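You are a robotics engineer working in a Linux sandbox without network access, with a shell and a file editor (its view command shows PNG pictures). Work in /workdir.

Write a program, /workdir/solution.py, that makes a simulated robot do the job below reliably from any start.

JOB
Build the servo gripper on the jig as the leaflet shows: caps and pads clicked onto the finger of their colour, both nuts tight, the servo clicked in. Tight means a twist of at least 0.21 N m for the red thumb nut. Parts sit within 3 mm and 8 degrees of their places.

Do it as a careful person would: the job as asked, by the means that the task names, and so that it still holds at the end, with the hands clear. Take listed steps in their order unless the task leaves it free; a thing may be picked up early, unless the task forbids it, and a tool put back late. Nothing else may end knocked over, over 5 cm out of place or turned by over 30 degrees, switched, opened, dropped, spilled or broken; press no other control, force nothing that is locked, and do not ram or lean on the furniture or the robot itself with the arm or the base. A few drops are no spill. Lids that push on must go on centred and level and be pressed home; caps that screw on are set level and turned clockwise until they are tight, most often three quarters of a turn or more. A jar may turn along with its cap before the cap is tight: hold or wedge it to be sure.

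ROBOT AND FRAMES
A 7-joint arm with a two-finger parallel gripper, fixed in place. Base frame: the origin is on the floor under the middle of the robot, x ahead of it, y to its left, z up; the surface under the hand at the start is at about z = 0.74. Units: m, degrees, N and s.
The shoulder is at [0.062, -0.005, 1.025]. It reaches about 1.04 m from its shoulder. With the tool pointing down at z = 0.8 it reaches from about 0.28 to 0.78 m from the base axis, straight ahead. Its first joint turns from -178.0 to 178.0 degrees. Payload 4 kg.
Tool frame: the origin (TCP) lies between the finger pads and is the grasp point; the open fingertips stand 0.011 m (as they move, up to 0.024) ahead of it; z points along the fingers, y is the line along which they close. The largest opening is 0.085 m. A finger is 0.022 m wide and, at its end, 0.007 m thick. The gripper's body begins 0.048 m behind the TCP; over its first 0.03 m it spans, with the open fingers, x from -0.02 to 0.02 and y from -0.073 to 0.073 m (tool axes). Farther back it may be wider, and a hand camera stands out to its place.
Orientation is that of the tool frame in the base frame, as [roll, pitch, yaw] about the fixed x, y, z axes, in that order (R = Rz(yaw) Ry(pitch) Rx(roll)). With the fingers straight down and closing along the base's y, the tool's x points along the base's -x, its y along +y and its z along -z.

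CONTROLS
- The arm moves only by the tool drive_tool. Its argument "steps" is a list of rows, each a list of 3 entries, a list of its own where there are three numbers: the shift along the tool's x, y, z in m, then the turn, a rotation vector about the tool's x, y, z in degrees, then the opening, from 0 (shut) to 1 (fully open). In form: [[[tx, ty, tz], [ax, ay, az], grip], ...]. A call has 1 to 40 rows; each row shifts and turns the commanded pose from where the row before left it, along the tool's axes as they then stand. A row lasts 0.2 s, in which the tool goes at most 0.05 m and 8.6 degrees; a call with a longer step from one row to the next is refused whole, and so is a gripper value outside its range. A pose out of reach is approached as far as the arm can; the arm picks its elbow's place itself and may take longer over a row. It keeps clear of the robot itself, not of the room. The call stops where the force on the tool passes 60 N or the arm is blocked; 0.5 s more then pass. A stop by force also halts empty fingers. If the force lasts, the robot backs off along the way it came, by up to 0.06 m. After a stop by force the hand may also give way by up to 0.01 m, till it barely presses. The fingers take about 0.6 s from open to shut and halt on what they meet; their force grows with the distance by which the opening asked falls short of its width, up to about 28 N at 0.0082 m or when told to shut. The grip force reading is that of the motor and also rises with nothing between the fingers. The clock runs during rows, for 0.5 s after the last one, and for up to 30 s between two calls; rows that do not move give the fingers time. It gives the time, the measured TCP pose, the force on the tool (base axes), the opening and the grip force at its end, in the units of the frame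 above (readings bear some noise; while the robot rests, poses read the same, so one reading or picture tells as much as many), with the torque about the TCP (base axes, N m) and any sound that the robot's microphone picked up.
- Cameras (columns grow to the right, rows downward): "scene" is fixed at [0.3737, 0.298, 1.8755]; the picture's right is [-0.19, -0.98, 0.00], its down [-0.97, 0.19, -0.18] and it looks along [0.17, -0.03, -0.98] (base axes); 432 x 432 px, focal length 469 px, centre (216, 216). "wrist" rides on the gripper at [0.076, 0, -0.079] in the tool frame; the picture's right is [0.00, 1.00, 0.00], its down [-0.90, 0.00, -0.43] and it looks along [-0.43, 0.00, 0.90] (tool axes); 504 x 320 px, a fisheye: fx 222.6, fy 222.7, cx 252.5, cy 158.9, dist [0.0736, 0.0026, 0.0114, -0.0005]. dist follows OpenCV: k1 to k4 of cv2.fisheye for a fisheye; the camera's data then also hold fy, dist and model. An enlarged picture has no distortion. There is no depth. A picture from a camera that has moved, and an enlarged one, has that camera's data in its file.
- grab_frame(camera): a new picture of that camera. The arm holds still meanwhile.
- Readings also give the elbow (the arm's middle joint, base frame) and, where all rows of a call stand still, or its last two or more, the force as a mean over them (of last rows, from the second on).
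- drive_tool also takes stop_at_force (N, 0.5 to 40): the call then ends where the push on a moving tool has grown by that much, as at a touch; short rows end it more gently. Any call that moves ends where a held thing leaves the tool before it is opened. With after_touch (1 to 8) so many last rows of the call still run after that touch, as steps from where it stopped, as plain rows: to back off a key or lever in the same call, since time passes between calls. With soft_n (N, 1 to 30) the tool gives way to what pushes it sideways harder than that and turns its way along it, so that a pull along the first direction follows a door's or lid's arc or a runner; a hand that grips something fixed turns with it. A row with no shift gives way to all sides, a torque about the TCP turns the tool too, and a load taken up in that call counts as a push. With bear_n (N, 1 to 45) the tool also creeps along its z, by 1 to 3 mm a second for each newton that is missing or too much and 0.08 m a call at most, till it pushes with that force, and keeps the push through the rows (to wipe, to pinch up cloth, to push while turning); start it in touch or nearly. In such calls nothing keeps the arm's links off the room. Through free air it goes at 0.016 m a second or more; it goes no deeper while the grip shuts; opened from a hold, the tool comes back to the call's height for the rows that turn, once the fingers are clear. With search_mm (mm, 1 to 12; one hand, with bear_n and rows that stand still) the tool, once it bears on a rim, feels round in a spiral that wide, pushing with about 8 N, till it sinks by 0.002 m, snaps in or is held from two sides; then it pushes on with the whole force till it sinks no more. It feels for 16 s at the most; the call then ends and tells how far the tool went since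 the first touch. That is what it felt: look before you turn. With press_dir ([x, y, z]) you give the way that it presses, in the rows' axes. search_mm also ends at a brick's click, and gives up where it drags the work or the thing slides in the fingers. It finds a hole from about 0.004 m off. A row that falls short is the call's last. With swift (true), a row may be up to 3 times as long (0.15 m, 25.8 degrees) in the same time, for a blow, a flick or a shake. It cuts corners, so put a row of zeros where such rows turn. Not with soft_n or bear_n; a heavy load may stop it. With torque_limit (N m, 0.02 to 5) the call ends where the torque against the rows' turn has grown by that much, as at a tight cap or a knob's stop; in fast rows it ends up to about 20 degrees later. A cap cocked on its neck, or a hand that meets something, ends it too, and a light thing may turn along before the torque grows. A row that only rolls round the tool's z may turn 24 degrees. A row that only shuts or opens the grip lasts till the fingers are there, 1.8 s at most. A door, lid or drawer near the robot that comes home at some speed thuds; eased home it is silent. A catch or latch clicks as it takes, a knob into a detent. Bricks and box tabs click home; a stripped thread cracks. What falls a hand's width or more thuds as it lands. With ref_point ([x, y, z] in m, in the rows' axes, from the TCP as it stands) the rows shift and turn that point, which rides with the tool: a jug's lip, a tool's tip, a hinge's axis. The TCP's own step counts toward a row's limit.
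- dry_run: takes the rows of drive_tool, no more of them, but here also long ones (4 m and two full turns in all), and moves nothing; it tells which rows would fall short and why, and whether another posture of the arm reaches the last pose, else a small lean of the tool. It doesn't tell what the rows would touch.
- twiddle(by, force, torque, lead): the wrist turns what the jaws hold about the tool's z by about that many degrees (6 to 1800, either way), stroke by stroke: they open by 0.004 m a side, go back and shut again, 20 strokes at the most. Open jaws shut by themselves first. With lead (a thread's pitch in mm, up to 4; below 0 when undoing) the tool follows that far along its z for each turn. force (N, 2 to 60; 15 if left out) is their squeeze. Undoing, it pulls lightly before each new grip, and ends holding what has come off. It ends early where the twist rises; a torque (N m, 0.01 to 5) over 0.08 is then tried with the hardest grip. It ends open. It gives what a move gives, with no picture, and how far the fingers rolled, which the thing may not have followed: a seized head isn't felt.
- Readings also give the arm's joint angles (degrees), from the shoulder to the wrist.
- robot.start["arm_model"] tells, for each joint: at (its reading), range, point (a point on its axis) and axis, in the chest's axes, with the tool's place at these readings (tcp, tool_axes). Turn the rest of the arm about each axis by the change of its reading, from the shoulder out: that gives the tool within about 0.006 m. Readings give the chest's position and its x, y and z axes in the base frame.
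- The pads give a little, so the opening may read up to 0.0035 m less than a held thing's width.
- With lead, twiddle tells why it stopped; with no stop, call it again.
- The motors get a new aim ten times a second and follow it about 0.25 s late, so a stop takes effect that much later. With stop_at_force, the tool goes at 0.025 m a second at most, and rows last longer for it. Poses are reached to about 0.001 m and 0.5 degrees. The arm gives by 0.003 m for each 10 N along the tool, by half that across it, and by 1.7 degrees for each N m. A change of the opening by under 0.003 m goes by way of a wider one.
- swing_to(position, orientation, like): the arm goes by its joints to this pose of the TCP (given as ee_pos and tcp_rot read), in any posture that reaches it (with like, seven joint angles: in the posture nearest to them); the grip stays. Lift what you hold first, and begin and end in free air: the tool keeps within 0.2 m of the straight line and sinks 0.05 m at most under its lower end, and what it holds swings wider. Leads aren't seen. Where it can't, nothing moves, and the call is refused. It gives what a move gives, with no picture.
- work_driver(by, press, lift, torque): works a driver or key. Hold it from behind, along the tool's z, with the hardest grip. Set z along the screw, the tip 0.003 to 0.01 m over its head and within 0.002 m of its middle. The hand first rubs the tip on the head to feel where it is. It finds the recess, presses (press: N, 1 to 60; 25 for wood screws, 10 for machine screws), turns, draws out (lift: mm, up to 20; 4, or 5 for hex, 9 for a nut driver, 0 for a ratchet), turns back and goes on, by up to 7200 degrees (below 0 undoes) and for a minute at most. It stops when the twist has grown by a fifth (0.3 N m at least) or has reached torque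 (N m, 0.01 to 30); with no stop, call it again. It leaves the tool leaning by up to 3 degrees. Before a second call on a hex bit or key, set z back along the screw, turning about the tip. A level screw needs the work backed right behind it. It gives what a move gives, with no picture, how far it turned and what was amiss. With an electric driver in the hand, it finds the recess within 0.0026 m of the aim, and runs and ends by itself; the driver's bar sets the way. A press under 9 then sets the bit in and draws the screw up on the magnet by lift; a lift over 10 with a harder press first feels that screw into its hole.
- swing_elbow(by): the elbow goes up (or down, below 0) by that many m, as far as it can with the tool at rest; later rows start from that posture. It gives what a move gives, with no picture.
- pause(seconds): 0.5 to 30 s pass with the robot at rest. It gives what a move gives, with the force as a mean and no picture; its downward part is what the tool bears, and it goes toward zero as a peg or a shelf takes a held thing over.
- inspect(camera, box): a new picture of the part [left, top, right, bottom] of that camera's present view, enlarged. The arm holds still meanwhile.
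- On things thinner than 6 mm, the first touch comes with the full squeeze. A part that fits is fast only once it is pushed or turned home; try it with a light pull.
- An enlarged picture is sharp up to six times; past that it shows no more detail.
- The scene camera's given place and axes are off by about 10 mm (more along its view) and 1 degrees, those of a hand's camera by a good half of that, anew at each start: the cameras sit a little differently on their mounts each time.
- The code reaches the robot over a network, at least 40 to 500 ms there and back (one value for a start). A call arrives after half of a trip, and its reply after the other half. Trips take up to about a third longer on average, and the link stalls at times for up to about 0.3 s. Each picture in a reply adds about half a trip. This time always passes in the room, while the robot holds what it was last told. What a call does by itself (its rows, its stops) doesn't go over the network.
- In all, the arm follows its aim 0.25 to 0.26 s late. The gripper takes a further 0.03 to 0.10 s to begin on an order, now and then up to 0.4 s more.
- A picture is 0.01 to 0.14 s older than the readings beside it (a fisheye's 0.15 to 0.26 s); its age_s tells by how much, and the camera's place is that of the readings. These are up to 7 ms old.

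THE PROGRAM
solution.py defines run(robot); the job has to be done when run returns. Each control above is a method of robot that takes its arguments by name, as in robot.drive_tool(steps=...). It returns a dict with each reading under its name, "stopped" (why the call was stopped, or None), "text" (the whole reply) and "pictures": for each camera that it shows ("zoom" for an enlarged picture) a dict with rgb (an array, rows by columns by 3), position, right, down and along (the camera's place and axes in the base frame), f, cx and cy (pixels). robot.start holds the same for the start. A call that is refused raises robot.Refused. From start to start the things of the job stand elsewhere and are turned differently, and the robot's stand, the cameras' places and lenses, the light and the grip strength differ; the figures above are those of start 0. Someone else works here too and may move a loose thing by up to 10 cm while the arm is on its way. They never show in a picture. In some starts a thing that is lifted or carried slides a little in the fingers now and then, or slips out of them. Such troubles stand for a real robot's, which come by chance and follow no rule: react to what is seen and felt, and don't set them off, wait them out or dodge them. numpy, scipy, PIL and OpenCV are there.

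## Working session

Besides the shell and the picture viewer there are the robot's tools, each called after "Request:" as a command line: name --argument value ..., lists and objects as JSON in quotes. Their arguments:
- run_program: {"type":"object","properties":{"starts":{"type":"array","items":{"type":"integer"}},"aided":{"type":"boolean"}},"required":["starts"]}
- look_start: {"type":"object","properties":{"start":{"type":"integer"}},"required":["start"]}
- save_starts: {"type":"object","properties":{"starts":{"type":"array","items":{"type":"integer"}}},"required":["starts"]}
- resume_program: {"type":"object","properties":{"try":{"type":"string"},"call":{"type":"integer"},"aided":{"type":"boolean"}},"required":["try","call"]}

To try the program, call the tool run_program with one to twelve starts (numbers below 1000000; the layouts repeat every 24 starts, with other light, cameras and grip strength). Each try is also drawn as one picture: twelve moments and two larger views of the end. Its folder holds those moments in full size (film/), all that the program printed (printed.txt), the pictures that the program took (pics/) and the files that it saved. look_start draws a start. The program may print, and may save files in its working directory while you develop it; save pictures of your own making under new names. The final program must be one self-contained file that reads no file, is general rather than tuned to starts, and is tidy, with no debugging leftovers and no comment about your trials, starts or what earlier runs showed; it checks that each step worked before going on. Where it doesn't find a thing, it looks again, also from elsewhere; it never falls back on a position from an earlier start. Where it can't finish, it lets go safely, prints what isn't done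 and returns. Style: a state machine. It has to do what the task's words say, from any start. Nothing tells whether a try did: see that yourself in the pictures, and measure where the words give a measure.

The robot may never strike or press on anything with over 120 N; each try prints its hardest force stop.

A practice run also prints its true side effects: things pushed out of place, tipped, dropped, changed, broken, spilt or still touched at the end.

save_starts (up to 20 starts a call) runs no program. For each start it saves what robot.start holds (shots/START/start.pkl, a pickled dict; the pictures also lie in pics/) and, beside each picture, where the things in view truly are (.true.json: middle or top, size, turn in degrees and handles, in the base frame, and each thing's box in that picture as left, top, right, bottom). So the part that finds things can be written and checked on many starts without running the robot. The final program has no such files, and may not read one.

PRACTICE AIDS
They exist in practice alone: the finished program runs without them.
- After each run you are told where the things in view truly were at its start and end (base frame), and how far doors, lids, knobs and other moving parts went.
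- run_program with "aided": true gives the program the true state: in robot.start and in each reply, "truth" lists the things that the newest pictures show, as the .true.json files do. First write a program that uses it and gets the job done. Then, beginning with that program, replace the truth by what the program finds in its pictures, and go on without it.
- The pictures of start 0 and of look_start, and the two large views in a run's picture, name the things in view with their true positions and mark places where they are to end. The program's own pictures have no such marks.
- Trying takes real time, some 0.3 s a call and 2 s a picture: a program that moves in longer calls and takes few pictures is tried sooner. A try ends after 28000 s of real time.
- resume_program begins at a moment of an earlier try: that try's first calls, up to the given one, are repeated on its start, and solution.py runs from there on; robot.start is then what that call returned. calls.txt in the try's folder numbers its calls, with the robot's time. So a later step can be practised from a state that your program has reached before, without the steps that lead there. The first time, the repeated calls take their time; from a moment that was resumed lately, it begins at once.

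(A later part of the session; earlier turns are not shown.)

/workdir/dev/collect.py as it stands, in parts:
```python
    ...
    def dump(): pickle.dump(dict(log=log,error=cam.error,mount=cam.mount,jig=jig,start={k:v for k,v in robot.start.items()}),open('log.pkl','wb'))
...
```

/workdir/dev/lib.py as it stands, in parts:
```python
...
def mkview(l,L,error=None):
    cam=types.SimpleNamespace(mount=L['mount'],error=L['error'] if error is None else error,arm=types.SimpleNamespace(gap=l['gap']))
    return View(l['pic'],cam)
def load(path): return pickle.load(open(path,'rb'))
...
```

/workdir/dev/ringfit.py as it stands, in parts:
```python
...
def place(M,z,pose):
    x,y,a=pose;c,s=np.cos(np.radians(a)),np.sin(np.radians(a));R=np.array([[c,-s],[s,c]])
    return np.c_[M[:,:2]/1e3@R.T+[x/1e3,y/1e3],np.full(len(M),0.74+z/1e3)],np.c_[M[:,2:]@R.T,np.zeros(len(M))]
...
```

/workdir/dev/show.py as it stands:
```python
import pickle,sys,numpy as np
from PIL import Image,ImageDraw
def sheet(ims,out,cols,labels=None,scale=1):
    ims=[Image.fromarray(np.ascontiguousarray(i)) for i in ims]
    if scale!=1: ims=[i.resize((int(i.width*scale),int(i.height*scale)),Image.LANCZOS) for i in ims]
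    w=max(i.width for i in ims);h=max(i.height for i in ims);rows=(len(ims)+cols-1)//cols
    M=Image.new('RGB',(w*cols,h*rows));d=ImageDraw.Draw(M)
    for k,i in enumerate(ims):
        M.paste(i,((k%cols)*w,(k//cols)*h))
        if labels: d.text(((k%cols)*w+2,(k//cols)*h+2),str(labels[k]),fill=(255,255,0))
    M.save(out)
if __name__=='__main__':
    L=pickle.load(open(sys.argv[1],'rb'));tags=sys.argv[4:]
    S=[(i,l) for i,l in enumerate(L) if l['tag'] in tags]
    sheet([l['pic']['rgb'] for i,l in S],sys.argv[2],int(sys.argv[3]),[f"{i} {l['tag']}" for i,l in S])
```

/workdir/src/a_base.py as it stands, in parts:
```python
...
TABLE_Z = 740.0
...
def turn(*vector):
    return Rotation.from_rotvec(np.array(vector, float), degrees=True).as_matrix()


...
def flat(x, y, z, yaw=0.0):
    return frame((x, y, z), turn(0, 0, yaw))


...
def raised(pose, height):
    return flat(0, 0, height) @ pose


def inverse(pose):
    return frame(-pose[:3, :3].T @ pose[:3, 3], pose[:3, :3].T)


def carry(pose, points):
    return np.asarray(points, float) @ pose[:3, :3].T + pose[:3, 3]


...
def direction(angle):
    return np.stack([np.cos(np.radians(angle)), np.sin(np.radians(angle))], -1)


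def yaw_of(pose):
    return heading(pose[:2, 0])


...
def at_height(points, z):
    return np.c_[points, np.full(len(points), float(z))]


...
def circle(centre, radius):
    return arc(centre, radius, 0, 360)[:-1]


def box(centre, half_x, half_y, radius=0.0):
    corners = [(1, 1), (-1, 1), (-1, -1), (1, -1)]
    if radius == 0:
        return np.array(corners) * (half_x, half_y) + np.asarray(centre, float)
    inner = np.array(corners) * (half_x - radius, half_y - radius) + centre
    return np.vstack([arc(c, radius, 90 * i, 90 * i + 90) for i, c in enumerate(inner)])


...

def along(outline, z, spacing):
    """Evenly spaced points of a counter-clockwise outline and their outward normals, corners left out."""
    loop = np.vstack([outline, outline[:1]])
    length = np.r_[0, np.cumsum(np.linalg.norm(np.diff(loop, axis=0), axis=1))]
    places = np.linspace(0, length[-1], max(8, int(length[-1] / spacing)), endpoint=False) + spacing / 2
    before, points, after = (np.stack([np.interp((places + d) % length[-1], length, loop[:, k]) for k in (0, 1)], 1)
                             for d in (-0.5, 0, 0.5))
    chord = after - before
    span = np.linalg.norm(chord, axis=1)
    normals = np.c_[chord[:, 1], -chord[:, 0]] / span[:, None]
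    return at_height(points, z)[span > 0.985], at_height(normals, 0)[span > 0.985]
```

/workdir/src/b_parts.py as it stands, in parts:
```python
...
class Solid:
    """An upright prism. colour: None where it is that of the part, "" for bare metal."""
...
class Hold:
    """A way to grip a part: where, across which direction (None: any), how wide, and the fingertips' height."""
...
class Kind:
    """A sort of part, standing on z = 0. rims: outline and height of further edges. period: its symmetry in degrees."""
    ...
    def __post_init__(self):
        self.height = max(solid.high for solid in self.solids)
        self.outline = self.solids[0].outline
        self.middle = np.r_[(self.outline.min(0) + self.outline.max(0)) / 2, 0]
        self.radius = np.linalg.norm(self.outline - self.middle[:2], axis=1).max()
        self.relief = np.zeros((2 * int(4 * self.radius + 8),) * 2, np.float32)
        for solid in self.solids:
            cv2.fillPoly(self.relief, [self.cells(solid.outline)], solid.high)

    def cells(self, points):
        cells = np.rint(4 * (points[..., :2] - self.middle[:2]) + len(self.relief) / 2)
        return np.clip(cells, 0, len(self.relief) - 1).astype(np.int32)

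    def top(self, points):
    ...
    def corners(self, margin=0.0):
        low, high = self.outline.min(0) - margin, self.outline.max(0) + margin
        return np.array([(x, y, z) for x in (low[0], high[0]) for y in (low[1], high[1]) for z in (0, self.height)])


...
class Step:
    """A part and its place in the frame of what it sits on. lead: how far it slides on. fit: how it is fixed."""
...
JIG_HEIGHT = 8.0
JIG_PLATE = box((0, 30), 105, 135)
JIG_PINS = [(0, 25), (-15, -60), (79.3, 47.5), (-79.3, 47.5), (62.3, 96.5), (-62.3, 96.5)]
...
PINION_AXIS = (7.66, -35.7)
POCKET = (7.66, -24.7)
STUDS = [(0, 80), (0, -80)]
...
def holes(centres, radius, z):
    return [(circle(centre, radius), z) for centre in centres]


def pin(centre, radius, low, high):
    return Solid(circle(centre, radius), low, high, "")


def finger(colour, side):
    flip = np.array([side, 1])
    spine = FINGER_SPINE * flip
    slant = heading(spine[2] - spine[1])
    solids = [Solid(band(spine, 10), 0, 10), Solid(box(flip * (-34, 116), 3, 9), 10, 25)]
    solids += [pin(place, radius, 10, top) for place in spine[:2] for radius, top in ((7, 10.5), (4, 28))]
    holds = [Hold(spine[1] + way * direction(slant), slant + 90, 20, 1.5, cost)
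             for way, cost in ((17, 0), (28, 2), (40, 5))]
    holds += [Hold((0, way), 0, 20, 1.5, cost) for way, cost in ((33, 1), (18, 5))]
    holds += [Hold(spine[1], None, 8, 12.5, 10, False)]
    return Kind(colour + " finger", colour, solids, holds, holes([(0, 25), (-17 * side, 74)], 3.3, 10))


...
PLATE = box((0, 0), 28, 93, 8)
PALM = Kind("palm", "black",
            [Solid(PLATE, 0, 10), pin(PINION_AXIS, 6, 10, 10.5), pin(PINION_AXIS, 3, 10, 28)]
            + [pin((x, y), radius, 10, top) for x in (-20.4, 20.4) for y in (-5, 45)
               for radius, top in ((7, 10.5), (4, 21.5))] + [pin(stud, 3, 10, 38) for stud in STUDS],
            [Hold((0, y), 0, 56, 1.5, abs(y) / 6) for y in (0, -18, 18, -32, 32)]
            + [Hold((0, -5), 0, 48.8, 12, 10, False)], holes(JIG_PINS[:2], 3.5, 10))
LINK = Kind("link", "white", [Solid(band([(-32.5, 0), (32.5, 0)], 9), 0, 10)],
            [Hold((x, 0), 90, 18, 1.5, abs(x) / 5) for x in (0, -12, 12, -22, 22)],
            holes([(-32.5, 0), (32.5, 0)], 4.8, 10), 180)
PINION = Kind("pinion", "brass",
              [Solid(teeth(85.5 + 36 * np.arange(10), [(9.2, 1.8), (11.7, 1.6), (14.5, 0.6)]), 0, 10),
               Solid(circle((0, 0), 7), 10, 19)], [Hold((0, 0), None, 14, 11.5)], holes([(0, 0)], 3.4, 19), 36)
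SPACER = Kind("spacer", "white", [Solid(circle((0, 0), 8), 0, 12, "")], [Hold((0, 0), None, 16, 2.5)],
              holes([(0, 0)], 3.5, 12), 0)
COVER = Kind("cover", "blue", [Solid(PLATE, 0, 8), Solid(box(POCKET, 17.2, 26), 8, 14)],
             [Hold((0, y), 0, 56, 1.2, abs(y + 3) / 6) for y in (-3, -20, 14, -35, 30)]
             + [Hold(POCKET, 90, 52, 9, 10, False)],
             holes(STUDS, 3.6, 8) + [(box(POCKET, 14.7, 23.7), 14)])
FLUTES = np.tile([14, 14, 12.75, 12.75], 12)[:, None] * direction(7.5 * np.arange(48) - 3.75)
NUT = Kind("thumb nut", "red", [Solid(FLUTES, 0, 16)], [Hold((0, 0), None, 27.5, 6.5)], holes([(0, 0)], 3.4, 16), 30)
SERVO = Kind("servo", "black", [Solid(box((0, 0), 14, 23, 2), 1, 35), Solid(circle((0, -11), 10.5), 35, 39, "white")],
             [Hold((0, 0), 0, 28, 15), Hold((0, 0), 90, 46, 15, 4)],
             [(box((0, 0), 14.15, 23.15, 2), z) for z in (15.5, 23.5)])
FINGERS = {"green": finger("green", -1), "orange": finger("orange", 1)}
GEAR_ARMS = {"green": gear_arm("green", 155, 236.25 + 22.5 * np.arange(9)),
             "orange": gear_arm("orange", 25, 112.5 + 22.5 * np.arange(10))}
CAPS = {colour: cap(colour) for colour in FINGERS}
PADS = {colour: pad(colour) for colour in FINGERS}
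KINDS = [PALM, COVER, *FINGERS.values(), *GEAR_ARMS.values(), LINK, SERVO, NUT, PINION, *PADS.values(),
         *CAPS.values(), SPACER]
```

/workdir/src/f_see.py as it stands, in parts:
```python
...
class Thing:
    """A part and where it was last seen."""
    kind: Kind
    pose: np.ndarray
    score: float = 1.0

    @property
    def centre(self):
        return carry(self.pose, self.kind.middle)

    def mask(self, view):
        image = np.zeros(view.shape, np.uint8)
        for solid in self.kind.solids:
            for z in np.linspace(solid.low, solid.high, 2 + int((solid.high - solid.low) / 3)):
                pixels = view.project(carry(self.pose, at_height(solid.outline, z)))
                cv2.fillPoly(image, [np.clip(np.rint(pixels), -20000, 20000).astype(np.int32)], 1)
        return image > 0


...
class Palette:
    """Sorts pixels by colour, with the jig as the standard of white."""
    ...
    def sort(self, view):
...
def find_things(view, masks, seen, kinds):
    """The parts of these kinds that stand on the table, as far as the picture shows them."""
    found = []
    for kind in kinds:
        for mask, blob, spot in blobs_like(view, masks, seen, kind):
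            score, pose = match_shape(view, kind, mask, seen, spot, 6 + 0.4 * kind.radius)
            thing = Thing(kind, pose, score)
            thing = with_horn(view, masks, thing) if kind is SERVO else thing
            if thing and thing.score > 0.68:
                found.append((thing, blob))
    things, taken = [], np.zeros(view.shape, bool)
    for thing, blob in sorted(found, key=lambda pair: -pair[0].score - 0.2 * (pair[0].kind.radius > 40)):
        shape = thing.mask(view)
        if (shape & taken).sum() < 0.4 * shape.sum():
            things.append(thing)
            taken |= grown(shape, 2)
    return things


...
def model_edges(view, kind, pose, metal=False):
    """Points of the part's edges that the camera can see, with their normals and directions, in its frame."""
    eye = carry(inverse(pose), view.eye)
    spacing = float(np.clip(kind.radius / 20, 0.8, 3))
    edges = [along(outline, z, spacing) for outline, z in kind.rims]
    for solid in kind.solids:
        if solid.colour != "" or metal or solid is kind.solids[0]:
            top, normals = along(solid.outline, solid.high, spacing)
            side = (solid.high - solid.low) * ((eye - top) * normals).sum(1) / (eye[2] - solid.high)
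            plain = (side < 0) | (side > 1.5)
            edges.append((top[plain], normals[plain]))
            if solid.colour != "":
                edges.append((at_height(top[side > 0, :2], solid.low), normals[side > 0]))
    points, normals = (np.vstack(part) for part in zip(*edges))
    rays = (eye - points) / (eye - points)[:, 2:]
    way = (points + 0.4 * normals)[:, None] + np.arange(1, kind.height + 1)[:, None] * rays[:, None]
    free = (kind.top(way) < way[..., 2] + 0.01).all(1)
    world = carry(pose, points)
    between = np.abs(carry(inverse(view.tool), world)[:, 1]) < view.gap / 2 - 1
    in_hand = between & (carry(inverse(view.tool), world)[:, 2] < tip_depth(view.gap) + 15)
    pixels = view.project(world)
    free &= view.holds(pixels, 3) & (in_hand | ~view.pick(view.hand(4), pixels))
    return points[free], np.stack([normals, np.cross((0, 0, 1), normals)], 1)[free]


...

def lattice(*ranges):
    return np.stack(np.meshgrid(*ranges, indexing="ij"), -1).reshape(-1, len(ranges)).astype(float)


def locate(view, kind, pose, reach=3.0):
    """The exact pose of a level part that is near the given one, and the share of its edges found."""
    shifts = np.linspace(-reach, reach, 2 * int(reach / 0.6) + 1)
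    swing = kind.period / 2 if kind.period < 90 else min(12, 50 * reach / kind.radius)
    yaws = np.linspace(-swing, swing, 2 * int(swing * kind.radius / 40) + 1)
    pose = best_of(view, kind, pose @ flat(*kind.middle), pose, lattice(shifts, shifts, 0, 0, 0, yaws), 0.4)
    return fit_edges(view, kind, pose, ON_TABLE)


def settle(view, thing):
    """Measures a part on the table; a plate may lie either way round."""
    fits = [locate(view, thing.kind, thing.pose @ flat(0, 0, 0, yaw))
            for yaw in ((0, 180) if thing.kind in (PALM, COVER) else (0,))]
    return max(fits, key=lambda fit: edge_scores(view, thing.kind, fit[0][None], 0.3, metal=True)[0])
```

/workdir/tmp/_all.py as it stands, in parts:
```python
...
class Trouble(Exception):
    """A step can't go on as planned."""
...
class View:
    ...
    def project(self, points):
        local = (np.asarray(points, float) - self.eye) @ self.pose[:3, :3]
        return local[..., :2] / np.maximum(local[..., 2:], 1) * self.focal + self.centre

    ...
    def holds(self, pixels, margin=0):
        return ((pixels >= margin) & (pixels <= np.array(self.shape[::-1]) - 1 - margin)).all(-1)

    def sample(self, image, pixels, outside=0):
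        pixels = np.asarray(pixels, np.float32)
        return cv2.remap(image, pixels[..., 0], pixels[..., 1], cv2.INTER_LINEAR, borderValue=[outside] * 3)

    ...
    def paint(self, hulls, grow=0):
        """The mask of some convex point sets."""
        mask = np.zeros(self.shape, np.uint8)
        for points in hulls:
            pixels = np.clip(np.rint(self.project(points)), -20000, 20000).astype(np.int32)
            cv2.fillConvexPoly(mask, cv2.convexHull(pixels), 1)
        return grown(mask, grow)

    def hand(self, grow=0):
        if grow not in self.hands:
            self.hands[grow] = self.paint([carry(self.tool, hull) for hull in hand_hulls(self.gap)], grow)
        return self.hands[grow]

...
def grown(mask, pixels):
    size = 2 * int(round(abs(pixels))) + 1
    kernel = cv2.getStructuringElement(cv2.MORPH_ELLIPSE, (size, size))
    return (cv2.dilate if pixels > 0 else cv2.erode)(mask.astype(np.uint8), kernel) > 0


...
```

View /workdir/tmp/a.png

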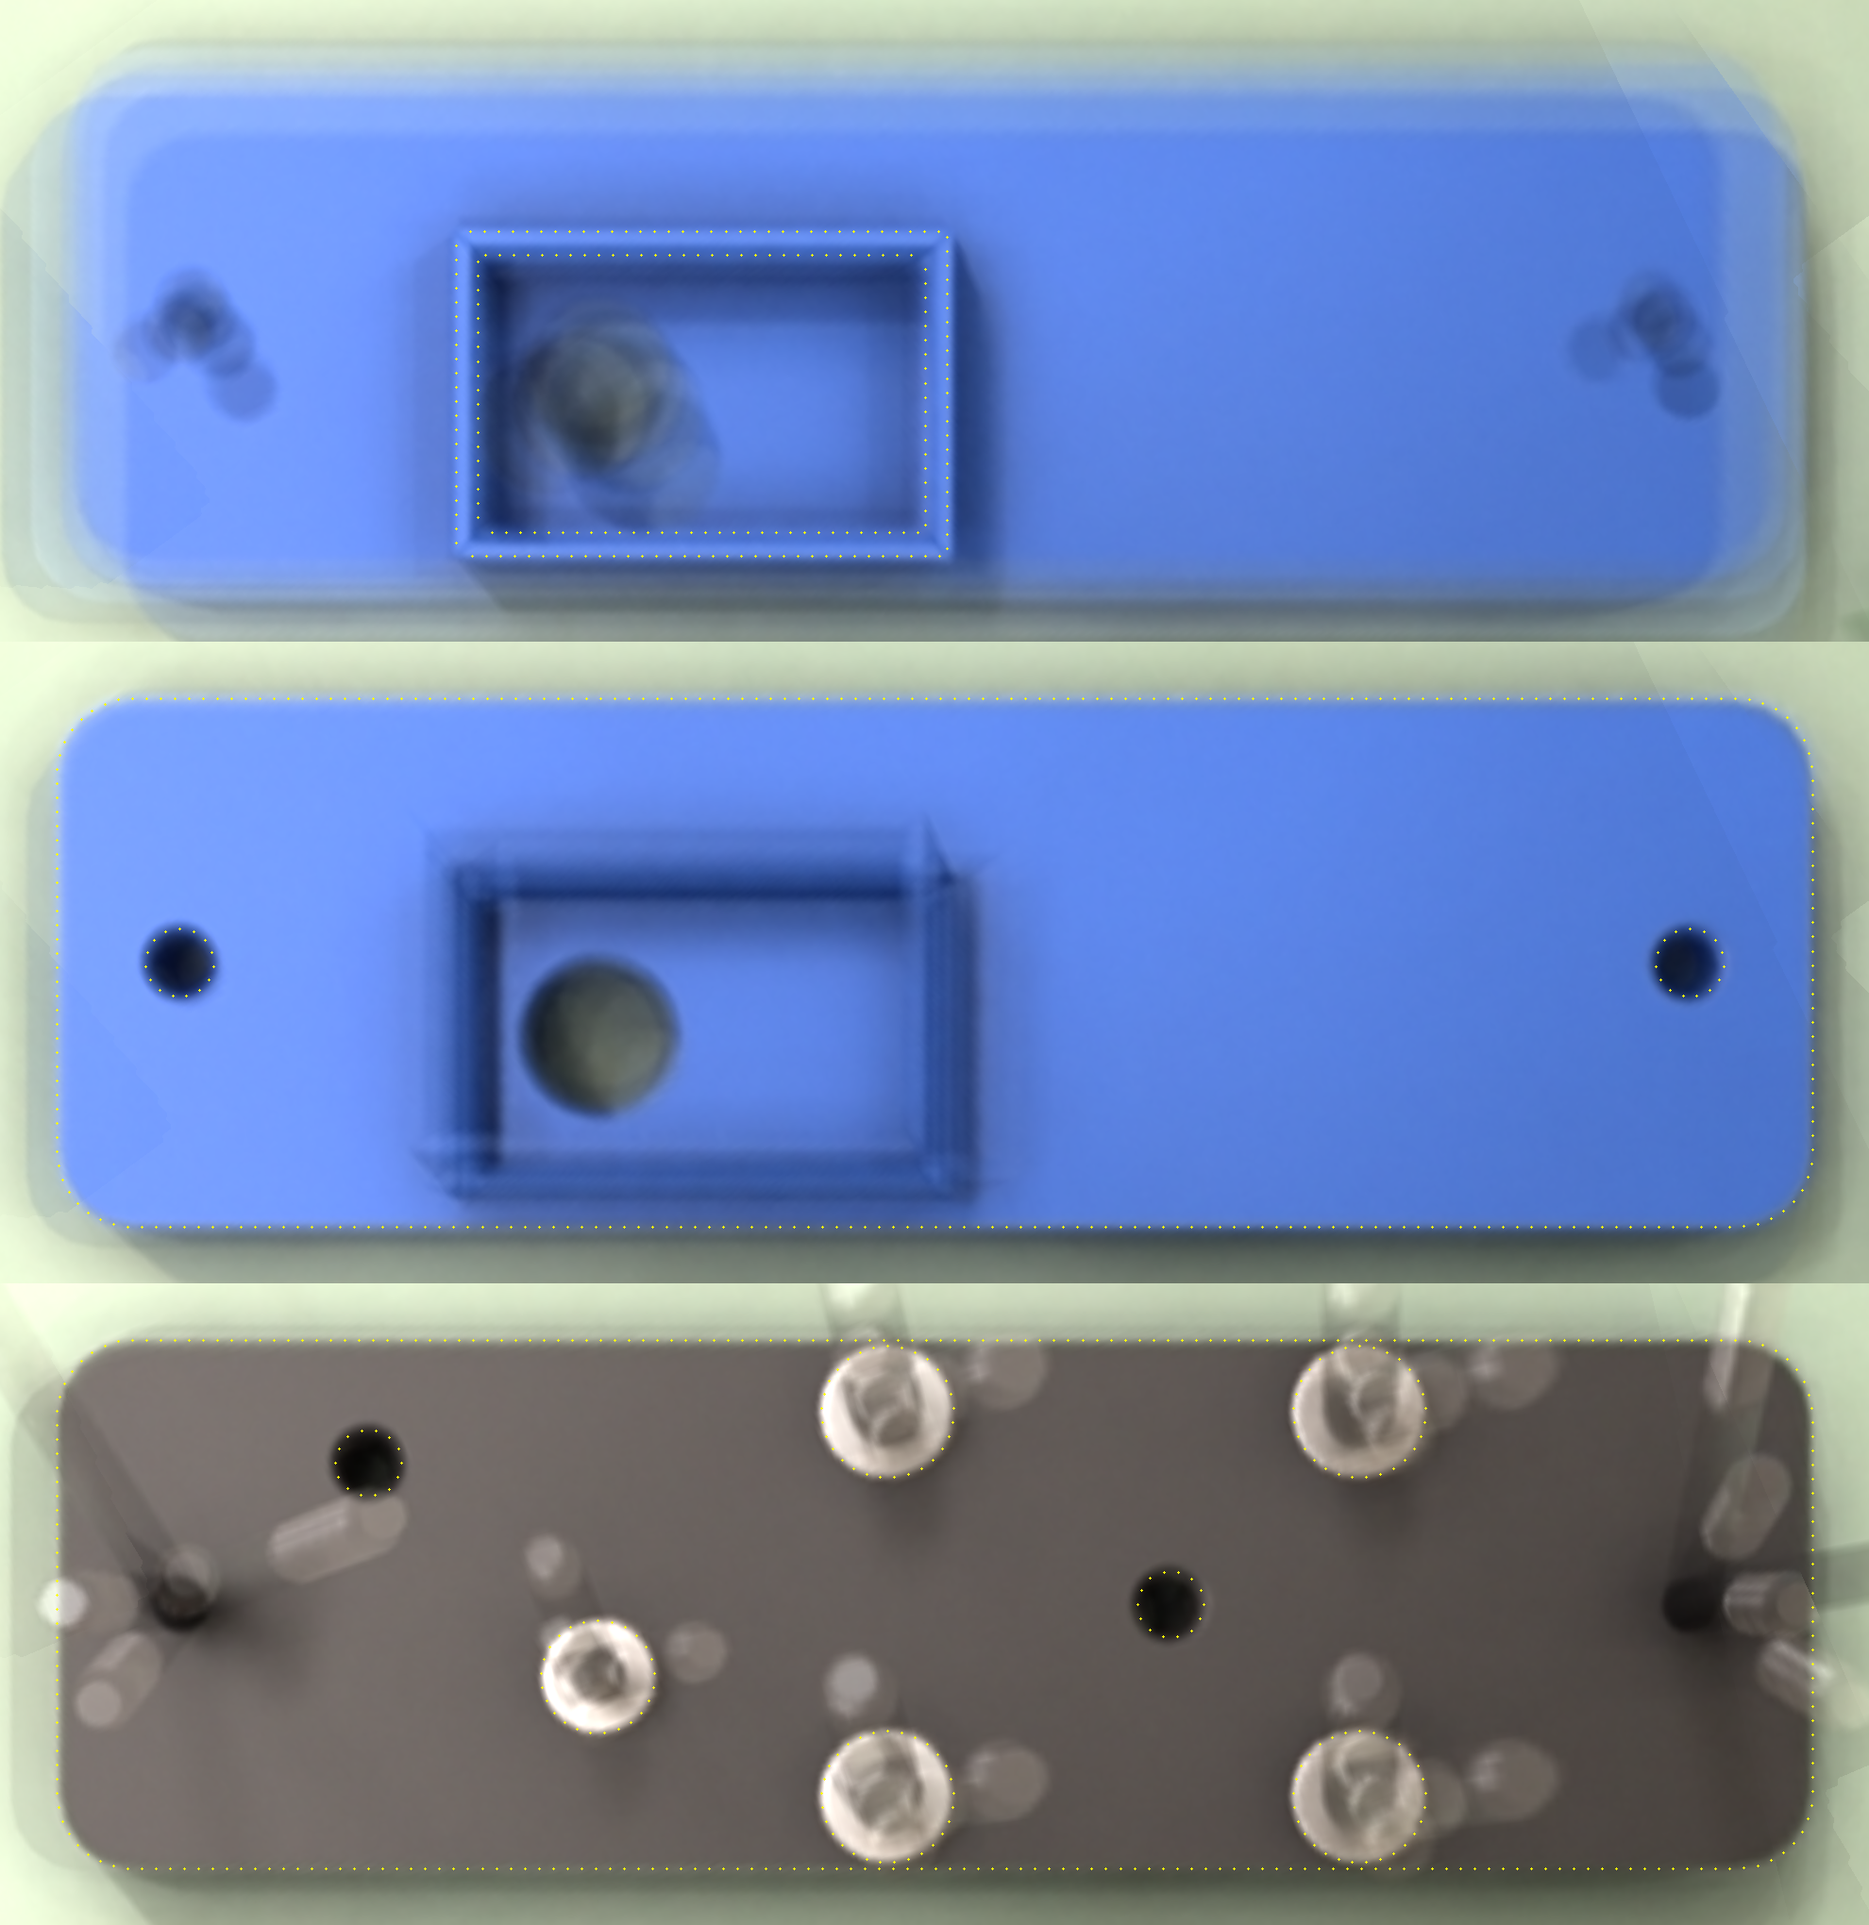

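```bash
cd /workdir && python3 - <<'E'
s=open('src/b_parts.py').read()
s=s.replace('''def pin(centre, radius, low, high):
    return Solid(circle(centre, radius), low, high, "")
''','''def pin(centre, radius, top, collar=None):
    """A steel pin that stands on a part 10 mm thick."""
    collars = [Solid(circle(centre, collar), 10, 10.5, "white")] if collar else []
    return collars + [Solid(circle(centre, radius), 10, top, "")]
''')
s=s.replace('''    solids += [pin(place, radius, 10, top) for place in spine[:2] for radius, top in ((7, 10.5), (4, 28))]
''','''    solids += pin(spine[0], 4, 28, 7) + pin(spine[1], 4, 28, 7)
''')
s=s.replace('''            [Solid(PLATE, 0, 10), pin(PINION_AXIS, 6, 10, 10.5), pin(PINION_AXIS, 3, 10, 28)]
            + [pin((x, y), radius, 10, top) for x in (-20.4, 20.4) for y in (-5, 45)
               for radius, top in ((7, 10.5), (4, 21.5))] + [pin(stud, 3, 10, 38) for stud in STUDS],''','''            [Solid(PLATE, 0, 10)] + pin(PINION_AXIS, 3, 28, 6) + pin(STUDS[0], 3, 38) + pin(STUDS[1], 3, 38)
            + [solid for x in (-20.4, 20.4) for y in (-5, 45) for solid in pin((x, y), 4, 21.5, 7)],''')
s=s.replace("holes(JIG_PINS[:2], 3.5, 10)","holes(JIG_PINS[:2], 3.9, 10)").replace("(-17 * side, 74)], 3.3, 10)","(-17 * side, 74)], 3.7, 10)")
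s=s.replace('''COVER = Kind("cover", "blue", [Solid(PLATE, 0, 8), Solid(box(POCKET, 17.2, 26), 8, 14)],''','''COVER = Kind("cover", "blue",
             [Solid(PLATE, 0, 8), Solid(box(POCKET, 17.5, 26.5), 8, 14), Solid(box(POCKET, 14.5, 23.5)[::-1], 8, 8)],''')
s=s.replace('''[Hold(POCKET, 90, 52, 9, 10, False)],
             holes(STUDS, 3.6, 8) + [(box(POCKET, 14.7, 23.7), 14)])''','''[Hold(POCKET, 90, 53, 9, 10, False)], holes(STUDS, 3.9, 8) + holes([PINION_AXIS], 8.4, 8))''')
s=s.replace('''            cv2.fillPoly(self.relief, [self.cells(solid.outline)], solid.high)
''','''            cv2.fillPoly(self.relief, [self.cells(solid.outline)], solid.high)
        inner = lattice(*[np.arange(-self.radius, self.radius, 5)] * 2) + self.middle[:2]
        tops = np.vstack([np.c_[inner, self.top(inner)]]
                         + [at_height(rim(s.outline, 2), s.high) for s in self.solids])
        self.cloud = tops[tops[:, 2] > 0]
''')
s+='''JIG = Kind("jig", "white", [Solid(JIG_PLATE, 0, JIG_HEIGHT)]
           + [Solid(circle(place, 3), JIG_HEIGHT, JIG_HEIGHT + 8, "") for place in JIG_PINS], [])

SIDES = {"green": -1, "orange": 1}
LEAFLET = [
    Step(PALM, flat(0, 0, 0), 8),
    *[Step(FINGERS[c], flat(79.3 * s, 22.5, 0), 8) for c, s in SIDES.items()],
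    *[Step(GEAR_ARMS[c], flat(20.4 * s, -5, 10.5), 17.5, "palm") for c, s in SIDES.items()],
    Step(PINION, flat(*PINION_AXIS, 10.5), 17.5, "palm"),
    *[Step(LINK, flat(49.85 * s, 58.75, 10.5, 25 * s), 17.5, "palm") for s in SIDES.values()],
    *[Step(PADS[c], flat(-34 * s, 116, 10), 15, c + " finger", "click") for c, s in SIDES.items()],
    *[Step(CAPS[c], flat(0, y, 20.5), 7.5, c + " finger", "click") for c in SIDES for y in (0, 50)],
    *[Step(SPACER, flat(*stud, 10), 28, "palm") for stud in STUDS],
    Step(COVER, flat(0, 0, 22), 16, "palm"),
    *[Step(NUT, flat(*stud, 30), 8, "palm", "screw") for stud in STUDS],
    Step(SERVO, flat(*POCKET, 8), 6, "cover", "click"),
]
'''
open('src/b_parts.py','w').write(s)
s=open('src/a_base.py').read()
i=s.index("def along(")
s=s[:i]+'''def lattice(*ranges):
    return np.stack(np.meshgrid(*ranges, indexing="ij"), -1).reshape(-1, len(ranges)).astype(float)


def rim(outline, spacing, shift=0.0):
    """Evenly spaced points round an outline."""
    loop = np.vstack([outline, outline[:1]])
    length = np.r_[0, np.cumsum(np.linalg.norm(np.diff(loop, axis=0), axis=1))]
    places = np.linspace(0, length[-1], max(8, int(length[-1] / spacing)), endpoint=False) + spacing / 2 + shift
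    return np.stack([np.interp(places % length[-1], length, loop[:, k]) for k in (0, 1)], 1)


def along(outline, z, spacing):
    """Points round a counter-clockwise outline and their outward normals, corners left out."""
    chord = rim(outline, spacing, 0.5) - rim(outline, spacing, -0.5)
    span = np.linalg.norm(chord, axis=1)
    normals = np.c_[chord[:, 1], -chord[:, 0]] / span[:, None]
    return at_height(rim(outline, spacing), z)[span > 0.985], at_height(normals, 0)[span > 0.985]
'''
open('src/a_base.py','w').write(s)
s=open('src/f_see.py').read()
s=s.replace('''def lattice(*ranges):
    return np.stack(np.meshgrid(*ranges, indexing="ij"), -1).reshape(-1, len(ranges)).astype(float)


''','')
s=s.replace("edges = [along(outline, z, spacing) for outline, z in kind.rims]","edges = [along(outline, z, min(spacing, 1.2)) for outline, z in kind.rims]")
open('src/f_see.py','w').write(s)
E
cat > src/g_bench.py <<'E'


# ---------------------------------------------------------------- what stands on the table

LEAFLET_WIDTH, LEAFLET_LENGTH, LEAFLET_SLOPE = 425.0, 300.0, 60.0
MAP_CELL = 5.0


class Bench:
    """The jig with what is built on it, the loose parts, the leaflet and whatever else is in the way."""

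    def __init__(self, jig, palette):
        self.jig, self.palette = jig, palette
        self.plate = Thing(JIG, raised(jig, -JIG_HEIGHT))
        self.loose, self.built = [], []
        self.fixed, self.edge = np.zeros((0, 3)), None

    def take_in(self, view):
        """Brings the list of loose parts up to date with a picture. Returns the parts in it and its colours."""
        masks = self.palette.sort(view)
        seen = ~view.hand(6)
        for thing in [self.plate] + self.built:
            shape = thing.mask(view)
            seen &= ~(grown(shape, 2) & (masks["white"] | masks["black"]) if thing is self.plate else shape)
        for thing in list(self.loose):
            shape = thing.mask(view)
            whole = view.holds(view.project(carry(thing.pose, thing.kind.cloud))).mean() > 0.7
            if whole and (shape & seen & masks["table"]).sum() > (0.85 if thing.kind is SPACER else 0.55) * shape.sum():
                self.loose.remove(thing)
        found = find_things(view, masks, seen, KINDS)
        return [thing for thing in found if self.enter(thing)], masks

    def enter(self, thing):
        """Lists a part unless a likelier one has its place."""
        rivals = [other for other in self.loose if thing.overlaps(other)]
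        if any(other.rank > thing.rank + (0.15 if other.kind is thing.kind else 0) for other in rivals):
            return False
        self.loose = [other for other in self.loose if other not in rivals] + [thing]
        return True

    def chart(self, sights):
        """Finds the table's edge, the leaflet and the other things from pictures taken all round."""
        across, away = np.arange(-700, 600, MAP_CELL), np.arange(-300, 500, MAP_CELL)
        places = carry(self.plate.pose, np.dstack([*np.meshgrid(across, away), np.zeros((len(away), len(across)))]))

        def charted(view, mask, height=0):
            return view.sample(mask.astype(np.float32), view.project(places + (0, 0, height))) > 0.5

        table = np.any([charted(view, grown(grown(masks["table"], -4), 4)) for view, masks in sights], 0)
        pale = np.any([charted(view, masks["white"] & ~view.hand(6) & ~grown(self.plate.mask(view), 3))
                       for view, masks in sights], 0)
        count, labels, stats, _ = cv2.connectedComponentsWithStats(table.astype(np.uint8))
        cells = np.argwhere(labels == 1 + np.argmax(stats[1:, cv2.CC_STAT_AREA]))[:, ::-1]
        hull = cv2.convexHull(cells.astype(np.int32))[:, 0]
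        self.edge = places[hull[:, 1], hull[:, 0], :2].astype(np.float32)
        board = self.find_leaflet(places, np.where(table, -1.0, 1.0 * pale))

        standing = grown(cv2.fillConvexPoly(np.zeros(table.shape, np.uint8), hull, 1), -3)
        standing &= np.any([charted(view, ~view.hand(6)) for view, _ in sights], 0)
        clear = []
        for view, masks in sights:
            known = np.any([thing.mask(view) for thing in [self.plate] + self.loose], 0)
            clear.append((grown(grown(masks["table"], -3), 3) | grown(known, 6) | view.paint([board], 8)) & ~view.hand(6))
        tops = np.zeros(table.shape)
        for height in range(0, 150, 10):
            standing &= ~np.any([charted(view, mask, height) for (view, _), mask in zip(sights, clear)], 0)
            tops[standing] = height + 10
        solid = grown(grown(tops > 0, -1), 1) & (tops > 0)
        self.fixed = np.vstack([board, np.c_[places[solid][:, :2], TABLE_Z + tops[solid]]])

    def find_leaflet(self, places, paleness):
        """Points on the leaflet's face, from the straight foot that it has on the table behind the jig."""
        cells = lattice(*[np.arange(-55, 56)] * 2)[:, ::-1] * MAP_CELL
        behind = carry(inverse(self.jig), places)[..., 1] > JIG_PLATE[:, 1].max()
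        best = (0, None)
        for yaw in range(-40, 41, 2):
            x, y = (cells @ turn(0, 0, yaw)[:2, :2]).T
            beside = np.abs(x) - LEAFLET_WIDTH / 2
            weights = (np.abs(y) < 15) * (beside < 25) * np.where((y > 0) & (beside < 0), 1.0, -1.0)
            score = cv2.filter2D(paleness, -1, weights.reshape(111, 111), borderType=cv2.BORDER_CONSTANT) * behind
            if score.max() > best[0]:
                best = (score.max(), flat(*places.reshape(-1, 3)[score.argmax()], yaw_of(self.jig) + yaw))
        if best[1] is None:
            raise Trouble("the leaflet isn't found")
        x, up = lattice(np.linspace(-1, 1, 45) * (LEAFLET_WIDTH / 2 + 10), np.linspace(0, LEAFLET_LENGTH, 31)).T
        return carry(best[1], np.c_[x, up[:, None] * direction(LEAFLET_SLOPE)] - (0, 4, 0))

    def obstacles(self, but=None):
        """Points on the top of all that stands on the table."""
        things = [thing for thing in [self.plate] + self.built + self.loose if thing is not but]
        fixed = self.fixed
        if but is not None:
            low, high = but.kind.corners(10)[[0, -1]]
            local = carry(inverse(but.pose), fixed)
            fixed = fixed[~((local > low - (0, 0, 1)) & (local < high + (0, 0, 20))).all(1)]
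        return np.vstack([fixed] + [carry(thing.pose, thing.kind.cloud) for thing in things])

    def on_table(self, points, margin):
        return all(cv2.pointPolygonTest(self.edge, (float(x), float(y)), True) > margin for x, y in points[:, :2])
E
python3 - <<'E'
s=open('/workdir/src/f_see.py').read()
s=s.replace('''    def mask(self, view):''','''    @property
    def rank(self):
        """Of two parts seen in one place, the larger is the likelier: the other may be a piece of it."""
        return self.score + 0.004 * min(self.kind.radius, 75)

    def overlaps(self, other):
        small, large = sorted((self, other), key=lambda thing: thing.kind.radius)
        points = carry(inverse(large.pose) @ small.pose, small.kind.cloud)
        return (large.kind.top(points) > 0).mean() > 0.15

    def mask(self, view):''').replace("key=lambda pair: -pair[0].score - 0.2 * (pair[0].kind.radius > 40)","key=lambda pair: -pair[0].rank")
open('/workdir/src/f_see.py','w').write(s)
E
cat > tmp/c7.py <<'E'
exec(open('/workdir/dev/lib.py').read())
import collections
ims=[]
for s in map(int,sys.argv[1:]):
    L=load(f'runs/{"008" if s else "007"}_start{s}/log.pkl');jig=L['jig'];t0=time.time()
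    cal=[l for l in L['log'] if l['tag']=='cal'];B=Bench(jig,Palette(mkview(cal[2],L),jig));S=[]
    for l in L['log']:
        if l['tag']=='survey': v=mkview(l,L);S.append((v,B.take_in(v)[1]))
    t1=time.time();B.chart(S)
    need=collections.Counter(st.kind.name for st in LEAFLET);got=collections.Counter(t.kind.name for t in B.loose)
    print(s,'missing',dict(need-got),'extra',dict(got-need),round(t1-t0,1),round(time.time()-t1,1))
    P=carry(inverse(B.plate.pose),B.obstacles());im=np.zeros((400,650,3),np.uint8)
    for p in P[np.argsort(P[:,2])]: cv2.circle(im,(int((p[0]+700)/2),int((500-p[1])/2)),1,[int(c) for c in cv2.applyColorMap(np.uint8([[min(255,40+p[2]*1.5)]]),cv2.COLORMAP_JET)[0,0,::-1]],-1)
    E=carry(inverse(jig),at_height(B.edge,0));cv2.polylines(im,[np.c_[(E[:,0]+700)/2,(500-E[:,1])/2].astype(np.int32)],True,(255,255,255))
    ims.append(im);pickle.dump((L['start'],jig,[(t.kind.name,t.pose,t.score) for t in B.loose],B.fixed,B.edge),open(f'tmp/bench{s}.pkl','wb'))
sheet(ims,'tmp/a.png',3,sys.argv[1:])
E
python3 tmp/c7.py 0 1 2 3 4 5 6
```

```text
0 missing {} extra {'link': 1} 16.1 1.1
1 missing {'orange pad': 1} extra {'link': 1} 15.4 0.9
2 missing {} extra {} 18.2 0.8
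3 missing {} extra {} 15.7 0.7
4 missing {} extra {} 17.9 0.7
5 missing {} extra {} 18.5 1.1
6 missing {} extra {} 26.8 1.6
```

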